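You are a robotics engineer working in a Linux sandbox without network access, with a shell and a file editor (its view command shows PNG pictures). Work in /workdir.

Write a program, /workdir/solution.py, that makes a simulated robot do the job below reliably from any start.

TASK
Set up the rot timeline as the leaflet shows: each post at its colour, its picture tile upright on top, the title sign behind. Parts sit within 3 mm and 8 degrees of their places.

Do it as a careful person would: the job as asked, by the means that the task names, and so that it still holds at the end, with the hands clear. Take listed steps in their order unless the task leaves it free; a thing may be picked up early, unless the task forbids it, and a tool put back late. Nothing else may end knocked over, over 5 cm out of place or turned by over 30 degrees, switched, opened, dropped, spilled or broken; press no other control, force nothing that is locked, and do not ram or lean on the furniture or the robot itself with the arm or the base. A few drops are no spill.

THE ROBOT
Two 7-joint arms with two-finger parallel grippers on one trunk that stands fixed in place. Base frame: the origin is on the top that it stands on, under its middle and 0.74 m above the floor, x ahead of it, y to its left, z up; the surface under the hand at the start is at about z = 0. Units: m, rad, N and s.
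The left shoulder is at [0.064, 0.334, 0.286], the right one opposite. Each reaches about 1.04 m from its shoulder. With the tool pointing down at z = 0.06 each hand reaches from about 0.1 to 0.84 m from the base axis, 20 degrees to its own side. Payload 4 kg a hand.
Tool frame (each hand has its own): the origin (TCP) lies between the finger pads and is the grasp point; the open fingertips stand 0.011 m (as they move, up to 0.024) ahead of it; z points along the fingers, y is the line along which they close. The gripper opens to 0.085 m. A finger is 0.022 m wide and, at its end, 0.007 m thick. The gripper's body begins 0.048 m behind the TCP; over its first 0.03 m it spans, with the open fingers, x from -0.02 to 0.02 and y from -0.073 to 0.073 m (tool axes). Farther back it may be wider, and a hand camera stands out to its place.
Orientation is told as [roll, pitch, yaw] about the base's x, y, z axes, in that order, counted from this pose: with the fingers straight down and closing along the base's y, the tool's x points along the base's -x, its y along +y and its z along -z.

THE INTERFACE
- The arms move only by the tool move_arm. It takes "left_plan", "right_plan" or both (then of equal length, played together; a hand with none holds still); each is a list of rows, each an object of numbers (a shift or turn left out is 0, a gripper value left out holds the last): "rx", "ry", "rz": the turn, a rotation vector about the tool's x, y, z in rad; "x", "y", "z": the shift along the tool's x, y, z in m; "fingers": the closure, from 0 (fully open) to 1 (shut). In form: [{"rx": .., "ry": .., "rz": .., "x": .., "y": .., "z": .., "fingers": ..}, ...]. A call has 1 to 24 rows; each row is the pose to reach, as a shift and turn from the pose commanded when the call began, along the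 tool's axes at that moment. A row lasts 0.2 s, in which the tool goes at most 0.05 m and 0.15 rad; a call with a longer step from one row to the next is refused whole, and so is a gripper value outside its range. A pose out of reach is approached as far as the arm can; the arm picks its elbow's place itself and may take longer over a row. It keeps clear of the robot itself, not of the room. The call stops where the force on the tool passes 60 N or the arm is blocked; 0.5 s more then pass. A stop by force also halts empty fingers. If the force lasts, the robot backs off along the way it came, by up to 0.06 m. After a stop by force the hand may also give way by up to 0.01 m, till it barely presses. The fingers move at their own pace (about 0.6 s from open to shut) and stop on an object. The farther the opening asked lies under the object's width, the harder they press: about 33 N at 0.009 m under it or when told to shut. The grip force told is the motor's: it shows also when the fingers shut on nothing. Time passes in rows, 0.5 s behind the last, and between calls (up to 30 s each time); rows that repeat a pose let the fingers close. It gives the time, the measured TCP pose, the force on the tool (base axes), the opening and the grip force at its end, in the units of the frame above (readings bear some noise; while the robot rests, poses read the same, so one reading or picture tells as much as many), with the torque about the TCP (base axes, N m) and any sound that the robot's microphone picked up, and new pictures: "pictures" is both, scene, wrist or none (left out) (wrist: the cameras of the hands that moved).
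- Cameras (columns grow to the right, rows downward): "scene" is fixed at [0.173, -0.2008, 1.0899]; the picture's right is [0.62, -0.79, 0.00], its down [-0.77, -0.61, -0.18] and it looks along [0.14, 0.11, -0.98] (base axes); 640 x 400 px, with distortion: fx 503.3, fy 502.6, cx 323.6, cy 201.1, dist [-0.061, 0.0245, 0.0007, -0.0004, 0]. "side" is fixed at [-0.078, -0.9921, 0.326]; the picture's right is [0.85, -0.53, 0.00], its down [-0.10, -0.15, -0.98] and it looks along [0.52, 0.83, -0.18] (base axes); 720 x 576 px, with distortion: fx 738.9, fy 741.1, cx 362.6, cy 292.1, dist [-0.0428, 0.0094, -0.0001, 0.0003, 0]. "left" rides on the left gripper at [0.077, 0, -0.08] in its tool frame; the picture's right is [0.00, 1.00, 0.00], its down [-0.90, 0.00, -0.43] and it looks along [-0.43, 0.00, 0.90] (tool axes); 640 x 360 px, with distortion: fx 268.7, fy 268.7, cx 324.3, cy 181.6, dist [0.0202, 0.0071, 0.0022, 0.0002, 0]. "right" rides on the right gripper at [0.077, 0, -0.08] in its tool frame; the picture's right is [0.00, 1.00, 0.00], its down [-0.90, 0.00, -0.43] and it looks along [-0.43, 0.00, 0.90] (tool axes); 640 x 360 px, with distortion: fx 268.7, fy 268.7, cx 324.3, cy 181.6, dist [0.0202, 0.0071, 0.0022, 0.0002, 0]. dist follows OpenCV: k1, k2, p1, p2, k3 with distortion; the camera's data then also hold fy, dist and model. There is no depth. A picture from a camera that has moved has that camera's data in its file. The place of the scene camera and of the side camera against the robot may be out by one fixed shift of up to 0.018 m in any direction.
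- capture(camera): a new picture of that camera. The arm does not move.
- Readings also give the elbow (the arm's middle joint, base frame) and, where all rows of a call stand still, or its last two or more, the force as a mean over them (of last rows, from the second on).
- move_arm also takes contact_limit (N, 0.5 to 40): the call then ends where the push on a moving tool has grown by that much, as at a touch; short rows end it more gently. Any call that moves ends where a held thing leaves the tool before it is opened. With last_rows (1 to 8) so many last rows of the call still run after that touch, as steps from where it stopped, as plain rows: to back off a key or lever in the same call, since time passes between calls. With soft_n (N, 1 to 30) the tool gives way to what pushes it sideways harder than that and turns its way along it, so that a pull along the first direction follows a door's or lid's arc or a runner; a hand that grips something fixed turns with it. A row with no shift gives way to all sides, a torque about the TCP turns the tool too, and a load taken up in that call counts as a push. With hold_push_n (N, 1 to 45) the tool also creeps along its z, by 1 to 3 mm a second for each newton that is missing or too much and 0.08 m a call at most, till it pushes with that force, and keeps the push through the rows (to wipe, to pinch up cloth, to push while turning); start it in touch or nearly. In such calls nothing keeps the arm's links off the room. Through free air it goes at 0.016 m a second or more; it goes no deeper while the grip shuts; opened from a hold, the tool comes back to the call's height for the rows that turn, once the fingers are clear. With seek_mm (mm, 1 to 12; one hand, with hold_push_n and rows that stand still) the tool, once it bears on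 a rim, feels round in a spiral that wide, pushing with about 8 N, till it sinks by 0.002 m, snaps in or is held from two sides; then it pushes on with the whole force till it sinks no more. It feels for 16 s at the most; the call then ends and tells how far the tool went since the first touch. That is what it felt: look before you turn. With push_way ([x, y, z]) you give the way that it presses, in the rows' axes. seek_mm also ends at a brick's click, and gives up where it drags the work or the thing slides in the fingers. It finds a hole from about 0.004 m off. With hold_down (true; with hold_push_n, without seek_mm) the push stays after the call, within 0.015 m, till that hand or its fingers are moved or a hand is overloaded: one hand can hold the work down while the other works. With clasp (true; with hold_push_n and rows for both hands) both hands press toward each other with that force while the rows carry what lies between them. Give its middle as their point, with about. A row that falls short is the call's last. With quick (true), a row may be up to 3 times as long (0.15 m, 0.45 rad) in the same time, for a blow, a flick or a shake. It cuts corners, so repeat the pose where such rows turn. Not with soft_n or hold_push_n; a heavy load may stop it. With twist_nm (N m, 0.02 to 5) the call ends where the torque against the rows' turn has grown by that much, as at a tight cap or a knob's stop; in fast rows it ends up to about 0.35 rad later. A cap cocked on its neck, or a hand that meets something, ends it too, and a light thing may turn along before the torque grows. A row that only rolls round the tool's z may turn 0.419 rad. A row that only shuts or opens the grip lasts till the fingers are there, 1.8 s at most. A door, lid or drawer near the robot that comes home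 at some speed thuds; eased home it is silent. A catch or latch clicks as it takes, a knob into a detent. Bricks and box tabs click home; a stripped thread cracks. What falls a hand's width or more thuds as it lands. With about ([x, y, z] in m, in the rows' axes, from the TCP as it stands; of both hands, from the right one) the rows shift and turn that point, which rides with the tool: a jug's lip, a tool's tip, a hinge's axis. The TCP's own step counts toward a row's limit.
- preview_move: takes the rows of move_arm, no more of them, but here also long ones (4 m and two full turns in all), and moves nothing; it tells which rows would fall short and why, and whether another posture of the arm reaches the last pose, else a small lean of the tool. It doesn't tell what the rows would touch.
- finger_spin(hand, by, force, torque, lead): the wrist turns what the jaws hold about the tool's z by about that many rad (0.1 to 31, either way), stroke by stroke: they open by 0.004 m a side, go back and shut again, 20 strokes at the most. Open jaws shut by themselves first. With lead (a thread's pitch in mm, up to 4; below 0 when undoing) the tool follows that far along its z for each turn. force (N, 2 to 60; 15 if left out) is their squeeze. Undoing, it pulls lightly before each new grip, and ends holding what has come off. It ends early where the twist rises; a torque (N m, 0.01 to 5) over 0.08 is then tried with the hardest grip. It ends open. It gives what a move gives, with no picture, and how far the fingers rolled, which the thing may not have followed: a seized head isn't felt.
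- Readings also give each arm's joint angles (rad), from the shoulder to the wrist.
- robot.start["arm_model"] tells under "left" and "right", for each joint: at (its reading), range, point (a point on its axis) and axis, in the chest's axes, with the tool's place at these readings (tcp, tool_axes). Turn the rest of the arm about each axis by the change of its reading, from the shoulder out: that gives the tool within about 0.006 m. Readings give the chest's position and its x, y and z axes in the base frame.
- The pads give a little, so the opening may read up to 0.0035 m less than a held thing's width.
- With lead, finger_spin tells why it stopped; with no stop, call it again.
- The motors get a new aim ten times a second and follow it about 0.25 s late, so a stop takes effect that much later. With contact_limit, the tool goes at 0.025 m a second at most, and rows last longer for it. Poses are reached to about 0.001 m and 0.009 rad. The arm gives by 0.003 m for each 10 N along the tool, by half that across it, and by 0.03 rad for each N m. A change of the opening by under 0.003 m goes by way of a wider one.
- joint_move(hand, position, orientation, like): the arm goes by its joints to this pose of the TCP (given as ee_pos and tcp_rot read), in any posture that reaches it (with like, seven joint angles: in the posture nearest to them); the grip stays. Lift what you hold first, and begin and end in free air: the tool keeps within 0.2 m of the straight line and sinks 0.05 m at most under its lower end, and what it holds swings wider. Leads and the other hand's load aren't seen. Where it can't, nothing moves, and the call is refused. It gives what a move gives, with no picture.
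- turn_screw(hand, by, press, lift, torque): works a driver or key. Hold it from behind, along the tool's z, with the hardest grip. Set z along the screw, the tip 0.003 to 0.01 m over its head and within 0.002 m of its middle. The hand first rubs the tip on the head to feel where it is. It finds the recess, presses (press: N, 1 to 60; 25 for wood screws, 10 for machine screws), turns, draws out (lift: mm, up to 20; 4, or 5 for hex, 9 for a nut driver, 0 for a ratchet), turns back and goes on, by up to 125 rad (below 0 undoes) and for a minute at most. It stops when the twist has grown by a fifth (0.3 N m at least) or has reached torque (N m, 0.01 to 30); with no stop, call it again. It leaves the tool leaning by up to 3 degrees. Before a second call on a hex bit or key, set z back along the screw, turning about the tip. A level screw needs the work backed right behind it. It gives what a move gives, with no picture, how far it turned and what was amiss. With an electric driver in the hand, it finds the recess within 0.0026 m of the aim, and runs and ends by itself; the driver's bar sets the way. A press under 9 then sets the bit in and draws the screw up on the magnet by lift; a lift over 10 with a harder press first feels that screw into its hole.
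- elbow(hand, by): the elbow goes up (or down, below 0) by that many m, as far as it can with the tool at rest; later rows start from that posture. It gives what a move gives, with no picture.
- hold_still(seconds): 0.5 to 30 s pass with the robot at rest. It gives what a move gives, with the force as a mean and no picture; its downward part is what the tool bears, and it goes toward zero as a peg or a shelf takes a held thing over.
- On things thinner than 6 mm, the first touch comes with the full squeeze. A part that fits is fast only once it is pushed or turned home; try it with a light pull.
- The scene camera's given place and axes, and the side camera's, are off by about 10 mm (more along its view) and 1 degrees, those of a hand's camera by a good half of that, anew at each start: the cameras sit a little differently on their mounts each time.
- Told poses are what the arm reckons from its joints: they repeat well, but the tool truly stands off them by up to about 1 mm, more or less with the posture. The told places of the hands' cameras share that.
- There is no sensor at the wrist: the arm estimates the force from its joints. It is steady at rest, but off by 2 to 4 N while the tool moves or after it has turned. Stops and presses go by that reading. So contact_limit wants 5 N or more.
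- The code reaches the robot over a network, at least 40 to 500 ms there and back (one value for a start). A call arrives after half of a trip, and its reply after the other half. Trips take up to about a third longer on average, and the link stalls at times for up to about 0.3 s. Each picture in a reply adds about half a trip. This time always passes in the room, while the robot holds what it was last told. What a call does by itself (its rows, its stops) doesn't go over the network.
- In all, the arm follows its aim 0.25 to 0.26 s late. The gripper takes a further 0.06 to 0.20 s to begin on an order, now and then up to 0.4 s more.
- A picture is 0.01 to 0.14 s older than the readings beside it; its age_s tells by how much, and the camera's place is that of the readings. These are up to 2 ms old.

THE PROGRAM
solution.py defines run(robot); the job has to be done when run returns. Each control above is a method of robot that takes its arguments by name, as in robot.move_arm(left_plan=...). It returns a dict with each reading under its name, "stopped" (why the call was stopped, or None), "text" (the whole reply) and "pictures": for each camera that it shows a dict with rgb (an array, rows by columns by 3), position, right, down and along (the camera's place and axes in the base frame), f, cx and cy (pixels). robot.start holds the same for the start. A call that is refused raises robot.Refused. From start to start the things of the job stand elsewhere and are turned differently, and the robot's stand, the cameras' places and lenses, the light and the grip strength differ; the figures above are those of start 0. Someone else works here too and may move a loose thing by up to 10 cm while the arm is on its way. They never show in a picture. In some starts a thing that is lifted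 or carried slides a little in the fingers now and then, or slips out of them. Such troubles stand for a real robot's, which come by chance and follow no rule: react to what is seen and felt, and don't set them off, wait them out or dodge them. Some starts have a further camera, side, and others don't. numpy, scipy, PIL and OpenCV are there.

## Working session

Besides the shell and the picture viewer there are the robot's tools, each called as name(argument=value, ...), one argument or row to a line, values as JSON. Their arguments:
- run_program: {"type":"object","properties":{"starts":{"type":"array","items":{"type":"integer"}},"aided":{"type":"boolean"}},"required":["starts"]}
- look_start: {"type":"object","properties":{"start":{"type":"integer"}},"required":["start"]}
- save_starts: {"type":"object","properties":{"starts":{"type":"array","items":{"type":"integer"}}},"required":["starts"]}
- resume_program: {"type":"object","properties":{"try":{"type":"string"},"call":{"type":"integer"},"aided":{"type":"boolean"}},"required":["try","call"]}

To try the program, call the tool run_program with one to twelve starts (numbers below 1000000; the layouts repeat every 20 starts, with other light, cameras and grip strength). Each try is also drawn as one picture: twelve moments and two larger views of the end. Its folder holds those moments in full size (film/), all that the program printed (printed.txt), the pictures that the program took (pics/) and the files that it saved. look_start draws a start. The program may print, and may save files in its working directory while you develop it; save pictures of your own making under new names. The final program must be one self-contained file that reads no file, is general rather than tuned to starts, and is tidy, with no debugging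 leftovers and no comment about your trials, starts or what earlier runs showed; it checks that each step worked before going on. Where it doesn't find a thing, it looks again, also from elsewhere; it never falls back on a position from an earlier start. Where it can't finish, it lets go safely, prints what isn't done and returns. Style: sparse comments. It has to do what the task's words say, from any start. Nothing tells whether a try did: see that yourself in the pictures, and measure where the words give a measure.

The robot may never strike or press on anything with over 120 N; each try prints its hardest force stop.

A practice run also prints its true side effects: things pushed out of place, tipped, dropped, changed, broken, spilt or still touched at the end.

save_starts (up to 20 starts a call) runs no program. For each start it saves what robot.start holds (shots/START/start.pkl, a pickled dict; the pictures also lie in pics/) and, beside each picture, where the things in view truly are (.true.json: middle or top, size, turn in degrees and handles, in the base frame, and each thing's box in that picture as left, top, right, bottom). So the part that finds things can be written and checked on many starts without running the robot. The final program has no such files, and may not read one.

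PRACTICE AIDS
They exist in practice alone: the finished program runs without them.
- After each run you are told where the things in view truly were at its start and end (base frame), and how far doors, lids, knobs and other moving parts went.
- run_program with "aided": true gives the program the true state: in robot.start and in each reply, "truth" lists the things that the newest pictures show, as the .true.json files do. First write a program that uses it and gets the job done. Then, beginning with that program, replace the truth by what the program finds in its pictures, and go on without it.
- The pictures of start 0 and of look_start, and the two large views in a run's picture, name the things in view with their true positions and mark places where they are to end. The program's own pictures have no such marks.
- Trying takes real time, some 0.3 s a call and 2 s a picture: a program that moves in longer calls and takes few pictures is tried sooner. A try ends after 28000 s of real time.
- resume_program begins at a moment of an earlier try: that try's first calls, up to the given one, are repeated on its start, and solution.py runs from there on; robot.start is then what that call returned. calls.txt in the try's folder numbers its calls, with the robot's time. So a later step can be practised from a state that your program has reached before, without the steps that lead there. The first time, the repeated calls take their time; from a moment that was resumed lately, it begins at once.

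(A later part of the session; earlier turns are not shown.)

View /workdir/pics/a.png

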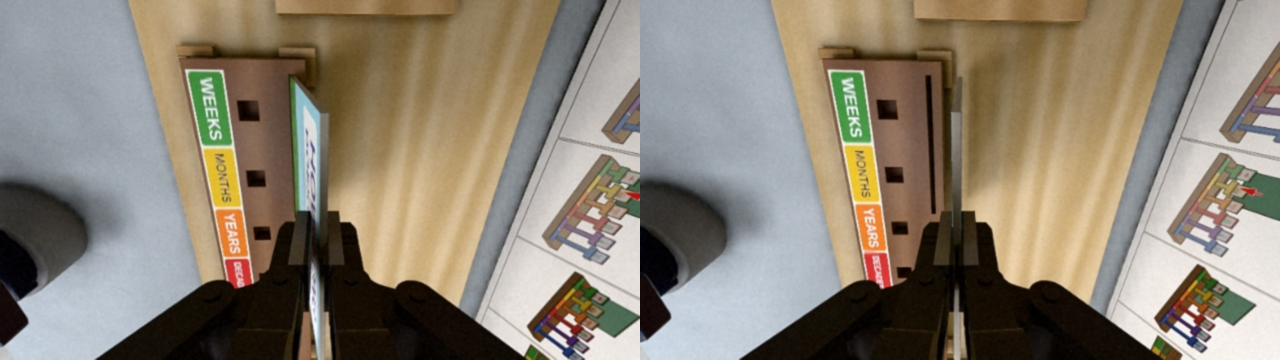

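```bash
cd /workdir && wc -l src/*.py && cat src/a_geom.py
```

```text
  212 src/a_geom.py
  279 src/b_vision.py
  148 src/c_arm.py
  621 src/d_job.py
 1260 total
"""Builds the rot timeline: six posts, their picture tiles, then the title sign. Lengths are in mm."""
import itertools
from contextlib import suppress

import cv2
import numpy as np
from scipy.ndimage import gaussian_filter1d
from scipy.optimize import least_squares, linear_sum_assignment
from scipy.spatial.transform import Rotation

inv, norm = np.linalg.inv, np.linalg.norm
DEG = np.pi / 180
RNG = np.random.default_rng(0)


class Trouble(Exception):
    """A step did not work."""


class OutOfReach(Trouble):
    """An arm did not get to where it was sent."""


class Impasse(Trouble):
    """A step cannot work as things lie now."""


# ---------------------------------------------------------------- geometry

def frame(shift=(0, 0, 0), turn=(0, 0, 0)):
    shift = np.asarray(shift, float)
    pose = np.zeros(shift.shape[:-1] + (4, 4))
    pose[..., :3, :3] = Rotation.from_rotvec(turn).as_matrix()
    pose[..., :3, 3], pose[..., 3, 3] = shift, 1
    return pose


def axes(x, y, z, shift=(0, 0, 0)):
    return frame(shift, Rotation.from_matrix(np.column_stack([x, y, z])).as_rotvec())


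def at(x=0, y=0, z=0):
    return frame((x, y, z))


def spun(x=0, y=0, z=0):
    return frame(turn=(x, y, z))


def apply(pose, points):
    return points @ np.swapaxes(pose[..., :3, :3], -1, -2) + pose[..., None, :3, 3]


def turn_of(pose):
    return Rotation.from_matrix(pose[..., :3, :3]).as_rotvec()


def wrap(angle):
    return (angle + np.pi) % (2 * np.pi) - np.pi


def levelled(pose, pivot):
    """The pose with its most upright axis set plumb, if it nearly is."""
    axis = pose[:3, np.abs(pose[2, :3]).argmax()]
    turn = np.cross(axis * np.sign(axis[2]), [0, 0, 1])
    point = (pose @ at(*pivot))[:3, 3]
    return frame(point, turn) @ at(*-point) @ pose if norm(turn) < 3.5 * DEG else pose


def block(x, y, long_x, long_y, low, high):
    return [[x - long_x / 2, y - long_y / 2, low], [x + long_x / 2, y + long_y / 2, high]]


def outline(boxes, spacing):
    """Points along the edges of boxes. For each also: its edge's direction, the way into its box,
    whether that box is flat (a mark on a surface), and a weight."""
    found = []
    for low, high in np.array(boxes, float):
        for axis in np.flatnonzero(high > low):
            way, end = np.eye(3)[axis], min(0.75 * spacing, (high[axis] - low[axis]) / 3)
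            count = int((high[axis] - low[axis] - 2 * end) / spacing) + 2
            run = np.linspace(low[axis] + end, high[axis] - end, count)
            for point in itertools.product(*[run if k == axis else sorted({low[k], high[k]}) for k in range(3)]):
                inward = np.sign((low + high) / 2 - point) * (1 - way)
                found.append((*point, *way, *inward, (low == high).any(), count ** -0.7))
    found = np.reshape(found, (-1, 11))
    return found[:, :3], found[:, 3:6], found[:, 6:9], found[:, 9:10], found[:, 10]


class Body:
    """A rigid thing made of boxes, with the outlines that it shows to a camera."""

    def __init__(self, boxes, pose=None, outlines=(), spacing=2.5):
        self.boxes, self.pose, self.spacing = np.array(boxes, float), pose, spacing
        self.points, self.ways, inwards, marked, self.weights = outline(outlines, spacing)
        self.darker = inwards * marked

    def hides(self, eye, points, grow):
        back = inv(self.pose)
        eye = apply(back, eye[None])[0]
        ray = (apply(back, points) - eye + 1e-9)[:, None]
        a, b = (self.boxes[:, 0] - grow - eye) / ray, (self.boxes[:, 1] + grow - eye) / ray
        enter, leave = np.minimum(a, b).max(2), np.maximum(a, b).min(2)
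        return ((enter < leave) & (enter < 1) & (enter > 0)).any(1)

    def gap(self, other, poses):
        """Least clearance to another body at each of these poses (below 0: overlap)."""
        poses = inv(other.pose) @ np.reshape(poses, (-1, 4, 4))
        own = np.swapaxes(poses[:, :3, :3], 1, 2)
        fixed = np.broadcast_to(np.eye(3), own.shape)
        ways = np.concatenate([own, fixed, np.cross(own[:, :, None], fixed[:, None]).reshape(-1, 9, 3) + 1e-9], 1)
        ways /= norm(ways, axis=2, keepdims=True)
        middle = ways @ np.swapaxes(apply(poses, self.boxes.mean(1)), 1, 2)
        reach = np.abs(ways @ poses[:, :3, :3]) @ np.ptp(self.boxes, axis=1).T / 2
        apart = np.abs(middle[..., None] - (ways @ other.boxes.mean(1).T)[:, :, None])
        apart -= reach[..., None] + (np.abs(ways) @ np.ptp(other.boxes, axis=1).T / 2)[:, :, None]
        return apart.max(1).min((1, 2))

    def corners(self):
        return np.array([list(itertools.product(*box.T)) for box in self.boxes])

    def height(self, xy):
        """The body's top over these points (0 beside it); meant for bodies that stand upright."""
        local = ((xy - self.pose[:2, 3]) @ self.pose[:2, :2])[..., None, :]
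        over = ((local > self.boxes[:, 0, :2]) & (local < self.boxes[:, 1, :2])).all(-1)
        return (over * (self.boxes[:, 1, 2] + self.pose[2, 3])).max(-1)


def fingertips(width):
    """How far the fingertips stand ahead of the TCP at this opening."""
    return np.sqrt(57.5 ** 2 - (width / 2 - 5.5) ** 2) - 33


def hand_body(width, pose=None):
    tip, w = fingertips(width), width / 2
    finger = [[[-11, w, tip - 38], [11, w + 7.5, tip]],
              [[-11, w, tip - 38], [11, w + 15, tip - 19]],
              [[-19.5, w, tip - 58], [19.5, w + 32, tip - 38]],
              [[-19.5, 0, -58], [19.5, min(w + 48, 73), min(tip - 50, -37)]]]
    mirrored = [[[a[0], -b[1], a[2]], [b[0], -a[1], b[2]]] for a, b in finger]
    return Body(finger + mirrored + [block(0, 0, 40, 126 + width / 4, -92, -48), block(0, 0, 92, 92, -330, -90),
                                     block(77, 0, 62, 36, -115, -73), block(-50, 0, 24, 36, -118, -80),
                                     block(60, 0, 50, 96, -170, -140)], pose)


# ---------------------------------------------------------------- the kit, measured from the middle of the base at table height

COLOURS = ['green', 'yellow', 'orange', 'red', 'purple', 'blue']
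PAINTS = np.array([(53, 138, 42), (225, 186, 28), (231, 126, 36), (204, 54, 47), (121, 77, 170), (56, 104, 202)])
HUE_SPREADS = (35, 13, 13, 16, 35, 28)
# The share of red, green and blue light that a tile's border takes away, against the white panel inside it.
INKS = np.array([(59, 30, 75), (-2, 10, 99), (-2, 41, 91), (10, 63, 77), (50, 73, 46), (73, 64, 24)]) / 100
BROWN = (135, 85, 50)
STATIONS = [140 - 56 * i for i in range(6)]
BOARD_TOP, RACK_TOP, BASE_TOP = 8, 22, 30
LABEL_X, LABEL_TOP = -28, 30.8
SIGN_SLOT = (33, 105)
POST_SITES = [(x, y, 11) for x in (45, 125) for y in (235, 295, 355)]
TILE_SITES = [(x, y, 14) for x in (45, 125) for y in (-235, -295, -355)]
SIGN_SITE, SIGN_RACK_TOP = (197, -295, 12), 28
TABLE = [block(0, 0, 3000, 3000, -50, 0)]
MAST = [block(50, 0, 90, 90, 0, 900)]
BOARD = [block(70, 0, 300, 800, 0, BOARD_TOP), block(85, 295, 120, 180, 0, RACK_TOP),
         block(85, -295, 120, 180, 0, RACK_TOP), block(197, -295, 26, 140, 0, SIGN_RACK_TOP)]
BOARD_MIDDLE, BOARD_HALF = at(70, 0, BOARD_TOP), (159, 411)
LEAFLET = [block(385 + 15 * k, 0, 310 - 30 * k, 560, 0, 45 * (k + 1)) for k in range(6)]
BASE = [block(0, 0, 86, 350, BOARD_TOP, BASE_TOP)]
BASE_MARKS = ([block(0, y, 15, 15, BASE_TOP, BASE_TOP) for y in STATIONS]
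              + [block(LABEL_X, y, 24.5, 53.2, LABEL_TOP, LABEL_TOP) for y in STATIONS]
              + [block(*SIGN_SLOT, 4, 121, BASE_TOP, BASE_TOP)])


class Part(Body):
    """A piece of the model. Its origin is under its foot, x runs through its thickness and z up."""

    def __init__(self, kind, index=0):
        self.kind, self.index, self.picture = kind, index, None
        self.lost, self.done, self.failures = False, False, 0
        self.name = 'title sign' if kind == 'sign' else f'{COLOURS[index]} {kind}'
        self.thick, self.wide, self.tall, self.depth, self.standoff = {
            'post': (14, 48, 48 + 14 * index, 14, 40), 'tile': (3, 40, 40, 10, 40), 'sign': (3, 120, 135, 14, 65)}[kind]
        top, marks = self.tall, []
        boxes = [block(0, 0, 3, self.wide, 0, top)]
        if kind == 'post':
            boxes = [block(0, 0, 13.7, 47.6, top - 15.3, top), block(0, 0, 13.5, 13.5, 0, top - 15.3)]
            marks = [block(0, 0, 4, 41, top, top)]
        if kind == 'tile':
            marks = [block(x, 0, 0, 33, 3.5, 36.5) for x in (-1.5, 1.5)]
        super().__init__(boxes, None, boxes + marks, 5 if kind == 'sign' else 2)
        self.darker *= -1 if kind == 'tile' else 1
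        self.rim = outline(boxes, 14) if kind == 'post' else outline([block(0, 0, 0, 33, 3.5, 36.5)], 7)

    def probes(self, poses, eye):
        """For each pose, pairs of points on and beside the part's colour, and how plainly the eye sees each pair."""
        sight = apply(inv(poses), eye[None]) - [0, 0, self.tall / 2]
        sight /= norm(sight, axis=2, keepdims=True)
        points, ways, inwards = self.rim[:3]
        if self.kind == 'post':
            across = np.cross(ways, sight)
            weights = norm(across, axis=2) + 1e-6
            across *= (3 * np.sign((across * inwards).sum(2)) / weights)[..., None]
            weights *= (inwards * sight + ways).prod(2) < 0
            return apply(poses, points + across), apply(poses, points - across), weights
        on, off = points - 1.75 * inwards, points + 2 * inwards
        if self.kind == 'sign':
            on, off = [np.array([(0, y, z) for y in range(-50, 51, 20)]) for z in (22, 55)]
        face = 1.5 * np.sign(sight) * [1, 0, 0]
        weights = norm(np.cross(off - on, sight), axis=2) / norm(off - on, axis=1)
        return apply(poses, on + face), apply(poses, off + face), weights * np.minimum(3 * np.abs(sight[..., 0]), 1)

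    def point(self, height):
        return (self.pose @ at(z=height))[:3, 3]
```

```bash
cd /workdir && cat src/b_vision.py
```

```text
# ---------------------------------------------------------------- vision

class View:
    """A picture with its camera's pose and lens."""

    def __init__(self, picture, mount=np.eye(4), hand=None, gains=1):
        self.image = cv2.GaussianBlur(np.float32(picture['rgb'] * gains), (0, 0), 0.7)
        self.told = axes(picture['right'], picture['down'], picture['along'], 1000 * np.array(picture['position']))
        self.pose, self.hand = self.told @ mount, hand
        self.focus = np.array([picture['f'], picture.get('fy', picture['f'])])
        self.centre = np.array([picture['cx'], picture['cy']])
        self.lens = picture.get('dist', np.zeros(5))

    def project(self, points, pose=None):
        q = apply(inv(self.pose if pose is None else pose), points)
        x, y = np.moveaxis(q[..., :2] / np.maximum(q[..., 2:], 1), -1, 0)
        k1, k2, p1, p2, k3 = self.lens
        r = np.minimum(x * x + y * y, 3)
        g = 1 + r * (k1 + r * (k2 + r * k3))
        return np.stack([x * g + 2 * p1 * x * y + p2 * (r + 2 * x * x),
                         y * g + p1 * (r + 2 * y * y) + 2 * p2 * x * y], -1) * self.focus + self.centre

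    def sample(self, pixels, image=None, border=cv2.BORDER_CONSTANT):
        return cv2.remap(self.image if image is None else image, pixels.astype(np.float32), None,
                         cv2.INTER_LINEAR, borderMode=border)

    def sees(self, points, bodies):
        pixels = self.project(points)
        seen = ((pixels > 5) & (pixels < np.array(self.image.shape[1::-1]) - 6)).all(1)
        for body in bodies:
            seen &= ~body.hides(self.pose[:3, 3], points, -0.15)
        if self.hand is not None:
            seen &= ~self.hand.hides(self.pose[:3, 3], points, 0.8)
        return seen

    def cover(self, bodies):
        """The pixels that these bodies take up."""
        mask = np.zeros(self.image.shape[:2], np.uint8)
        for box in (box for body in bodies for box in apply(body.pose, body.corners())):
            if apply(inv(self.pose), box)[:, 2].min() > 5:
                cv2.fillConvexPoly(mask, cv2.convexHull(np.int32(np.rint(self.project(box)))), 1)
        return cv2.dilate(mask, np.ones((5, 5), np.uint8)) > 0

    def tint(self, part):
        """How much each pixel has of the part's colour, from 0 to 1."""
        def chroma(rgb):
            r, g, b = np.moveaxis(rgb, -1, 0)
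            return (r - (g + b) / 2 + 0.866j * (g - b)) / (r + g + b + 80)

        ratio = chroma(self.image) / chroma(PAINTS[part.index])
        tint = np.minimum(np.abs(ratio), 1) * np.exp(-(np.angle(ratio, True) / HUE_SPREADS[part.index]) ** 2)
        return np.clip((tint - 0.3) / 0.45, 0, 1)


def edge_profiles(view, body, others, nudges, offsets):
    """Edge strength across each visible outline point, how each nudge of the body moves that point, and its weight."""
    seen = view.sees(apply(body.pose, body.points), [body, *others])
    points, ways = body.points[seen], body.ways[seen]
    pixels = view.project(apply(body.pose, points))
    along = view.project(apply(body.pose, points + ways)) - pixels
    scale = norm(along, axis=1)
    along /= scale[:, None] + 1e-9
    across = along[:, ::-1] * [-1, 1]
    apart = pixels[None] - pixels[:, None]
    side, ahead = np.abs((apart * across[:, None]).sum(2)), np.abs((apart * along[:, None]).sum(2))
    beside = (side < 2.8) & (ahead < 5) & (np.abs(along @ along.T) > 0.9)
    weights = body.weights[seen] * scale ** 0.3 / np.maximum(1, beside @ (scale * body.spacing / 10))
    weights /= 1 + 3 * (beside & (side > 0.8)).any(1)
    clear = scale > 0.15
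    if not clear.any():
        return np.zeros((0, len(offsets))), np.zeros((0, len(nudges))), np.zeros(0)
    points, pixels, along, across = points[clear], pixels[clear], along[clear], across[clear]
    line = pixels[:, None] + offsets[:, None] * across[:, None]
    colour = np.mean([view.sample(line + k * along[:, None], border=cv2.BORDER_REPLICATE)
                      for k in (-1.5, -0.5, 0.5, 1.5)], 0)
    change = 4 * gaussian_filter1d(colour, 2, axis=1, order=1)
    darker = ((view.project(apply(body.pose, points + body.darker[seen][clear])) - pixels) * across).sum(1)
    strength = norm(change, axis=2) * (change.sum(2) * darker[:, None] < 1e-3)
    slopes = ((view.project(apply(body.pose @ nudges, points)) - pixels) * across).sum(2).T
    return strength, slopes, weights[clear]


def align(views, body, others, shift, turn, pivot=(0, 0, 0)):
    """Moves a body onto its edges in the views, from a pose known to about shift (mm) and turn (degrees)
    along its own axes. Returns the share of its outline that was found."""
    start, total = body.pose @ at(*pivot), np.zeros(6)
    sigma = np.r_[np.broadcast_to(shift, 3), np.broadcast_to(turn, 3) * DEG]
    steps = np.diag(sigma) / 100
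    nudges = at(*pivot) @ frame(steps[:, :3], steps[:, 3:]) @ inv(at(*pivot))
    for span in (24, 24, 4, 4):
        offsets = np.arange(-span, span + 0.1, 0.25)
        profiles = [edge_profiles(view, body, others, nudges, offsets) for view in views]
        strength, slopes, weights = map(np.concatenate, zip(*profiles))
        if len(slopes) < 8:
            return 0
        slopes, rows, move = 100 * slopes, np.arange(len(slopes)), np.zeros(6)
        floor = 1.5 + 1.5 * np.percentile(strength[strength > 0], 25)
        if span > 4:
            merit = np.maximum(strength - gaussian_filter1d(strength, 8, axis=1), 0)
            merit = merit / (merit + floor / 2)
            moves, spread = np.zeros((1, 6)), 1.3
            for blur, keep in ((5, 200), (4, 100), (3, 50), (3, 25), (3, 25), (2, 12), (2, 1)):
                scatter = RNG.normal(size=(2000, 6)) * RNG.choice([spread, 1.5], (2000, 6), p=[0.85, 0.15])
                moves = np.vstack([moves, moves[RNG.integers(len(moves), size=2000)] + scatter])
                cells = np.clip(np.rint(4 * (moves @ slopes.T + span)), 0, 8 * span).astype(int)
                score = 10 * gaussian_filter1d(merit, blur, axis=1)[rows, cells] @ weights
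                score -= 0.5 * ((total + moves) ** 2).sum(1)
                moves, spread = moves[np.argsort(-score)[:keep]], spread / 2
            move = moves[0]
        for _ in range(6):
            near = np.abs(offsets - (slopes @ move)[:, None])[:, 1:-1] < 2
            a, b, c = strength[:, :-2], strength[:, 1:-1], strength[:, 2:]
            peaks = b * (near & (b >= a) & (b > c))
            k = peaks.argmax(1)
            a, b, c = a[rows, k], b[rows, k], c[rows, k]
            edge = offsets[k + 1] + np.clip((a - c) / (8 * np.minimum(a - 2 * b + c, -1e-6)), -0.2, 0.2)
            miss = edge - slopes @ move
            found = peaks[rows, k] > floor
            weight = 12 * weights * found * b ** 2 / (b ** 2 + 9 * floor ** 2) / (1 + (miss / 0.5) ** 2)
            move = np.linalg.solve((slopes.T * weight) @ slopes + np.eye(6), (slopes.T * weight) @ edge - total)
        total += move
        body.pose = start @ frame((total * sigma)[:3], (total * sigma)[3:]) @ inv(at(*pivot))
    return np.average(found & (np.abs(miss) < 0.9), weights=weights)


def sheet(across, along):
    """A grid of points in the plane z = 0."""
    x, y = np.meshgrid(across, along, indexing='ij')
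    return np.stack([x, y, 0 * x], -1)


def top_view(view, pose, half, cell):
    """The plane of a pose as if seen from above, out to half its size either way."""
    return view.sample(view.project(apply(pose, sheet(*[np.arange(-h, h + 1, cell) for h in half]))))


def spot(view, pattern, half, cell, near, reach, yaws):
    """Best match of a top view within reach of a pose: (score, pose)."""
    opponent = np.float32([[1, -1, 0], [0.5, 0.5, -1], [0.15, 0.15, 0.15]]).T
    reach, best = cell * (reach // cell), (-1, near)
    for yaw in yaws:
        pose = near @ spun(z=yaw * DEG)
        seen = top_view(view, pose, np.add(half, reach), cell)
        match = cv2.matchTemplate(seen @ opponent, pattern @ opponent, cv2.TM_CCOEFF_NORMED)
        _, score, _, (j, i) = cv2.minMaxLoc(match)
        if score > best[0]:
            best = (score, pose @ at(cell * i - reach, cell * j - reach))
    return best


def spot_base(view, near, reach, yaws, cell):
    """Best match of the base's coloured strip and holes within reach of a pose: (score, pose)."""
    grid = sheet(np.arange(-42, 43, cell), np.arange(-174, 175, cell))
    pattern = np.full(grid.shape, BROWN, np.float32)
    inks = [(225, 215, 200)] + [(55, 30, 12)] * 6 + list(PAINTS) + [(55, 30, 12)]
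    for (low, high), ink in zip([block(LABEL_X, 0, 26, 336, 0, 0)] + BASE_MARKS, inks):
        pattern[((grid[..., :2] >= low[:2]) & (grid[..., :2] <= high[:2])).all(2)] = ink
    pattern = cv2.GaussianBlur(pattern, (0, 0), 0.8)
    score, pose = spot(view, pattern, (42, 174), cell, near @ at(z=BASE_TOP), reach, yaws)
    return score, pose @ at(z=-BASE_TOP)


def hand_eye(views, sightings):
    """The camera's mount and the base's pose that agree with the base as each view shows it."""
    points = outline(BASE_MARKS, 8)[0]
    seen = [v.sees(apply(pose, points), []) for v, pose in zip(views, sightings)]
    pixels = [v.project(apply(pose, points[k])) for v, pose, k in zip(views, sightings, seen)]

    def unpack(x):
        return frame(x[:3], x[3:6] * DEG), frame((x[6], x[7], 0), (0, 0, x[8] * DEG))

    def misses(x):
        mount, pose = unpack(x)
        return np.concatenate([(v.project(apply(pose, points[k]), v.told @ mount) - p).ravel()
                               for v, p, k in zip(views, pixels, seen)] + [x[:3] / 6, x[3:6]])

    fit = least_squares(misses, np.r_[np.zeros(6), sightings[0][:2, 3], turn_of(sightings[0])[2] / DEG])
    return (*unpack(fit.x), np.sqrt(np.mean(fit.fun ** 2)))


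def balance(view, base):
    """Channel gains that give the labels on the base their own colours, but for a white sheen."""
    spots = sheet([-9, 9], np.arange(-20, 21, 4))
    seen = np.median([view.sample(view.project(apply(base @ at(LABEL_X, y, LABEL_TOP), spots))) for y in STATIONS], (1, 2))
    return least_squares(lambda x: (seen * x[:3] - x[3] - PAINTS).ravel(), [1, 1, 1, 0]).x[:3]


class Evidence:
    """Rates poses of a part, up to 1, by how well its colour ends where it should in some views."""

    def __init__(self, part, views, lookalikes=(), screens=()):
        self.part, self.views, self.maps = part, views, []
        self.blur = 2.5 if part.kind == 'post' else 1
        for view in views:
            layers, free = view.image, ~view.cover([view.hand])
            if part.kind == 'post':
                layers = view.tint(part) * (1 - 0.8 * view.cover(lookalikes))
                free &= ~view.cover(screens) | (layers > 0.5)
            self.maps.append(np.float32(np.dstack([layers, free])))

    def contrast(self, on, off):
        if self.part.kind == 'post':
            return (on - off)[..., 0]
        taken = 1 - (on + 5) / (off + 5)
        size = taken @ INKS[self.part.index]
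        return np.clip(size / 0.6, 0, 1) * np.exp(30 * (size / (norm(taken, axis=2) + 1e-6) - 1))

    def rate(self, poses, blur=0.3):
        maps, scores = [cv2.GaussianBlur(m, (0, 0), blur) for m in self.maps], []
        for chunk in np.array_split(poses, len(poses) // 2000 + 1):
            total = seen = 0
            for view, layers in zip(self.views, maps):
                *pair, weights = self.part.probes(chunk, view.pose[:3, 3])
                on, off = (view.sample(view.project(points), layers) for points in pair)
                weights = weights * on[..., -1] * off[..., -1]
                total += (weights * self.contrast(on[..., :-1], off[..., :-1])).mean(1)
                seen += weights.mean(1)
            scores.append(total / np.maximum(seen, 0.2 * len(self.views)))
        return np.concatenate(scores)

    def climb(self, poses, shift, turn):
        """The best pose near these ones, and its score; shift and turn are the first round's scatter."""
        middle = at(z=self.part.tall / 2)
        for scale in 0.7 ** np.arange(6):
            noise = scale * RNG.normal(size=(2, 1500, 3))
            tries = poses[RNG.integers(len(poses), size=1500)] @ middle @ frame(shift * noise[0], turn * DEG * noise[1])
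            poses = np.concatenate([poses, tries @ inv(middle)])
            scores = self.rate(poses, 0.3 + self.blur * scale)
            poses = poses[np.argsort(-scores)[:max(5, int(40 * scale ** 2))]]
        return poses[0], scores.max()

    def guesses(self, poses, apart, count):
        """A few distinct poses that fit well, with their scores, the best first."""
        poses, finds = poses[np.argsort(-self.rate(poses, 0.3 + self.blur))[:2000]], []
        lever = 0 if self.part.kind == 'tile' else self.part.tall / 2
        while len(poses) and len(finds) < count:
            off = inv(poses[0]) @ poses
            near = (norm((poses - poses[0]) @ [0, 0, self.part.tall / 2, 1], axis=1)
                    + lever * norm(off[:, :3, 2] - [0, 0, 1], axis=1) + 20 * norm(off[:, 1:3, 0], axis=1)) < apart
            finds.append(self.climb(poses[near][:40], 3, 7))
            poses = poses[~near]
        return sorted(finds, key=lambda find: -find[1])


def resting_poses(part, centre, reach, supports, count):
    """Random ways for a part to lie, stand or lean on the supports round a point."""
    ways = Rotation.from_rotvec(np.pi / 2 * np.array([(0, 1, 0), (0, 1, 0), (1, 0, 0), (0, 0, 0)]))
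    leans = RNG.normal(size=(count, 3)) * RNG.choice([0, 0, 0, 0.25, 0.25, 1.5], (count, 1))
    turns = (Rotation.from_rotvec(leans) * ways[RNG.integers(4, size=count)]).as_rotvec()
    places = np.c_[centre[:2] + RNG.uniform(-reach, reach, (count, 2)), np.zeros(count)]
    poses = frame(places, RNG.uniform(-np.pi, np.pi, (count, 1)) * [0, 0, 1]) @ frame(0 * turns, turns)
    poses = poses @ at(z=-part.tall / 2)
    span = np.arange(-reach - 100, reach + 100, 2.0)
    ground = np.max([body.height(centre[:2] + sheet(span, span)[..., :2]) for body in supports], 0)
    points = apply(poses, np.r_[part.corners().reshape(-1, 3), [(x, 0, part.tall / 2) for x in (-part.thick / 2, part.thick / 2)]])
    i, j = np.moveaxis(np.rint((points[..., :2] - centre[:2] - span[0]) / 2).astype(int), -1, 0)
    poses[:, 2, 3] += (ground[i, j] - points[..., 2]).max(1)
    return poses


def tile_picture(view, pose, others):
    """The colours on the face of a tile that is turned to the camera; NaN where it is hidden."""
    if apply(inv(pose), view.pose[None, :3, 3])[0, 0] > 0:
        pose = pose @ spun(z=np.pi)
    run = np.arange(-14.0, 14.1)
    points = apply(pose @ at(-1.5, 0, 20) @ spun(y=-np.pi / 2), sheet(run, run))
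    colours = np.log(view.sample(view.project(points)) + 10)
    colours[~view.sees(points.reshape(-1, 3), others).reshape(points.shape[:2])] = np.nan
    return colours


def likeness(a, b):
    both = ~np.isnan(a + b).any(2)
    if both.sum() < 200:
        return 0
    a, b = a[both] - a[both].mean(0), b[both] - b[both].mean(0)
    return (a * b).sum() / (norm(a) * norm(b) + 1e-9)
```

```bash
cd /workdir && cat src/c_arm.py
```

```text
# ---------------------------------------------------------------- arms

DOWN = spun(y=np.pi)
CEILING = 245
OVERRUN = 90  # how far a hand goes on before it stops for a part that has slipped out


def pointing(yaw, x, y, z):
    return at(x, y, z) @ spun(z=yaw * DEG) @ DOWN


def raised(pose, z):
    return at(z=z - pose[2, 3]) @ pose


class Arm:
    def __init__(self, robot, side):
        self.robot, self.side, self.sign = robot, side, 1 if side == 'left' else -1
        self.shoulder = np.array([60, 330 * self.sign, 286])
        self.rest = self.mirrored(90, 290, 570, 220)
        self.mount, self.gains = np.eye(4), 1
        self.pose = self.held = self.grip = self.span = None
        self.read(robot.start)

    def mirrored(self, yaw, x, y, z):
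        """A pose given for the left hand, as this hand would take it."""
        return pointing(yaw * self.sign, x, y * self.sign, z)

    def read(self, reply):
        before, turn = self.pose, Rotation.from_euler('xyz', reply[self.side + '_tcp_rot']).as_rotvec()
        self.pose = frame(1000 * np.array(reply[self.side + '_ee_pos']), turn) @ DOWN
        self.width = 1000 * reply[self.side + '_opening']
        self.joints = reply[self.side + '_joint angles']
        self.elbow = 1000 * np.array(reply[self.side + '_elbow']) - self.shoulder
        if self.held:
            part = self.held
            part.pose = self.pose @ self.grip
            if self.width < 0.6 * self.span or 'left the tool' in (reply['stopped'] or ''):
                self.held, part.lost = None, True
                back = (before - self.pose)[:3, 3]
                part.pose = at(*back * min(1, OVERRUN / (norm(back) + 1))) @ part.pose
                raise Trouble(f'the {part.name} slipped out')
        return reply

    def body(self):
        return hand_body(self.width, self.pose)

    def look(self):
        picture = self.robot.capture(camera=self.side)['pictures'][self.side]
        return View(picture, self.mount, self.body(), self.gains)

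    def wrist(self, pose):
        return (pose @ at(z=-309.5))[:3, 3] - self.shoulder

    def attitude(self, pose):
        """The tool's lean from straight down, its yaw, and how far that turns the last joint from its middle."""
        axis = np.cross([0, 0, -1], pose[:3, 2])
        lean = axis / (norm(axis) + 1e-9) * np.arctan2(norm(axis), -pose[2, 2])
        middle = np.pi + np.arctan2(*self.wrist(pose)[1::-1])
        twist = wrap(turn_of(frame(turn=-lean) @ pose @ DOWN)[2] - middle)
        return lean, middle + twist, twist

    def strain(self, pose):
        return abs(self.attitude(pose)[2] + 0.8 * self.sign)

    def bend(self, pose):
        """The angle between forearm and tool with the elbow up."""
        wrist = self.wrist(pose)
        out = wrist / norm(wrist)
        up = np.cross(np.cross(out, [0, 0, 1]), out)
        angle = np.arccos(np.clip((wrist @ wrist + 314 ** 2 - 421 ** 2) / (628 * norm(wrist)), -1, 1))
        return np.arccos((np.cos(angle) * out - np.sin(angle) * up / norm(up)) @ pose[:3, 2])

    def reaches(self, pose, spare=0):
        wrist = self.wrist(pose)
        return (245 + spare < norm(wrist) < 700 and wrist[0] > 70 + 3 * spare and self.bend(pose) < 2
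                and abs(self.attitude(pose)[2]) < (150 - spare) * DEG)

    def lifted(self, pose, z):
        """The pose raised to a height, or as far towards it as the wrist bends."""
        steps = (raised(pose, height) for height in np.arange(z, pose[2, 3], -6))
        return next((step for step in steps if self.bend(step) < 2), pose)

    def path(self, start, goal, step):
        (lean, yaw, _), (last_lean, last_yaw, _) = self.attitude(start), self.attitude(goal)
        swing = wrap(last_yaw - yaw) if abs(wrap(last_yaw - yaw)) < 0.3 else last_yaw - yaw
        way = goal[:3, 3] - start[:3, 3]
        count = int(max(norm(way) / step, (norm(last_lean - lean) + abs(swing)) / 0.13)) + 1
        t = np.arange(1, count + 1)[:, None] / count
        return (frame(start[:3, 3] + t * way, lean + t * (last_lean - lean))
                @ frame(0 * t * way, (yaw + t * swing) * [0, 0, 1]) @ DOWN)

    def play(self, rows, **options):
        return self.read(self.robot.move_arm(**{self.side + '_plan': rows}, **options))['stopped']

    def go(self, goal, step=35, touch=None, turning=True):
        """Moves straight to a pose. With touch (N) it ends at a contact, and tells whether there was one."""
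        options = {'contact_limit': touch} if touch else {}
        for _ in range(6):
            steps = inv(self.pose) @ self.path(self.pose, goal, step)
            rows = np.c_[steps[:, :3, 3] / 1000, turn_of(steps) * turning][:24].tolist()
            stopped = self.play([dict(zip(('x', 'y', 'z', 'rx', 'ry', 'rz'), row)) for row in rows], **options)
            if stopped and 'left the tool' in stopped:
                continue
            if stopped and touch:
                return True
            if stopped:
                raise Trouble(f'the {self.side} arm was stopped: {stopped}')
            if len(steps) <= 24:
                return False

    def move(self, goal):
        for _ in range(4):
            off = inv(self.pose) @ goal
            if norm(off[:3, 3]) < 2.5 and norm(turn_of(off)) < 0.04:
                return
            self.go(goal)
            self.raise_elbow()
        raise OutOfReach(f'the {self.side} arm falls short')

    def shift(self, way, step=20, touch=None):
        return self.go(at(*way) @ self.pose, step, touch, turning=False)

    def open(self, width):
        self.play([{'fingers': 1 - min(width, 85) / 85}])

    def raise_elbow(self):
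        aside = np.cross(self.wrist(self.pose), [0, 0, 1])
        if abs(self.elbow @ aside) > 130 * norm(aside):
            self.read(self.robot.elbow(hand=self.side, by=0.3))

    def wound_up(self):
        return (np.abs(self.joints)[[0, 2, 4]] > [2.3, 1.6, 1.9]).any() or self.joints[5] < -0.8

    def unfold(self):
        """Brings the arm into its elbow-up posture, out on its own side."""
        x, y, z = self.pose[:3, 3]
        self.shift((0, 0, np.clip(z, CEILING, 280) - z), 35)
        self.shift((min(330 - x, 0), 0, 0), 35)
        place = np.array([310, 330 * self.sign, CEILING])
        self.shift(place - self.pose[:3, 3], 35)
        self.read(self.robot.elbow(hand=self.side, by=0.3))
        self.read(self.robot.joint_move(hand=self.side, position=(place / 1000).tolist(),
                                        orientation=[0, 0, self.sign * np.pi / 2], like=[0, 0, 0, 2.2, 0, 0.94, np.pi / 2]))
        self.go(raised(self.rest, CEILING))
        self.go(self.rest)
```

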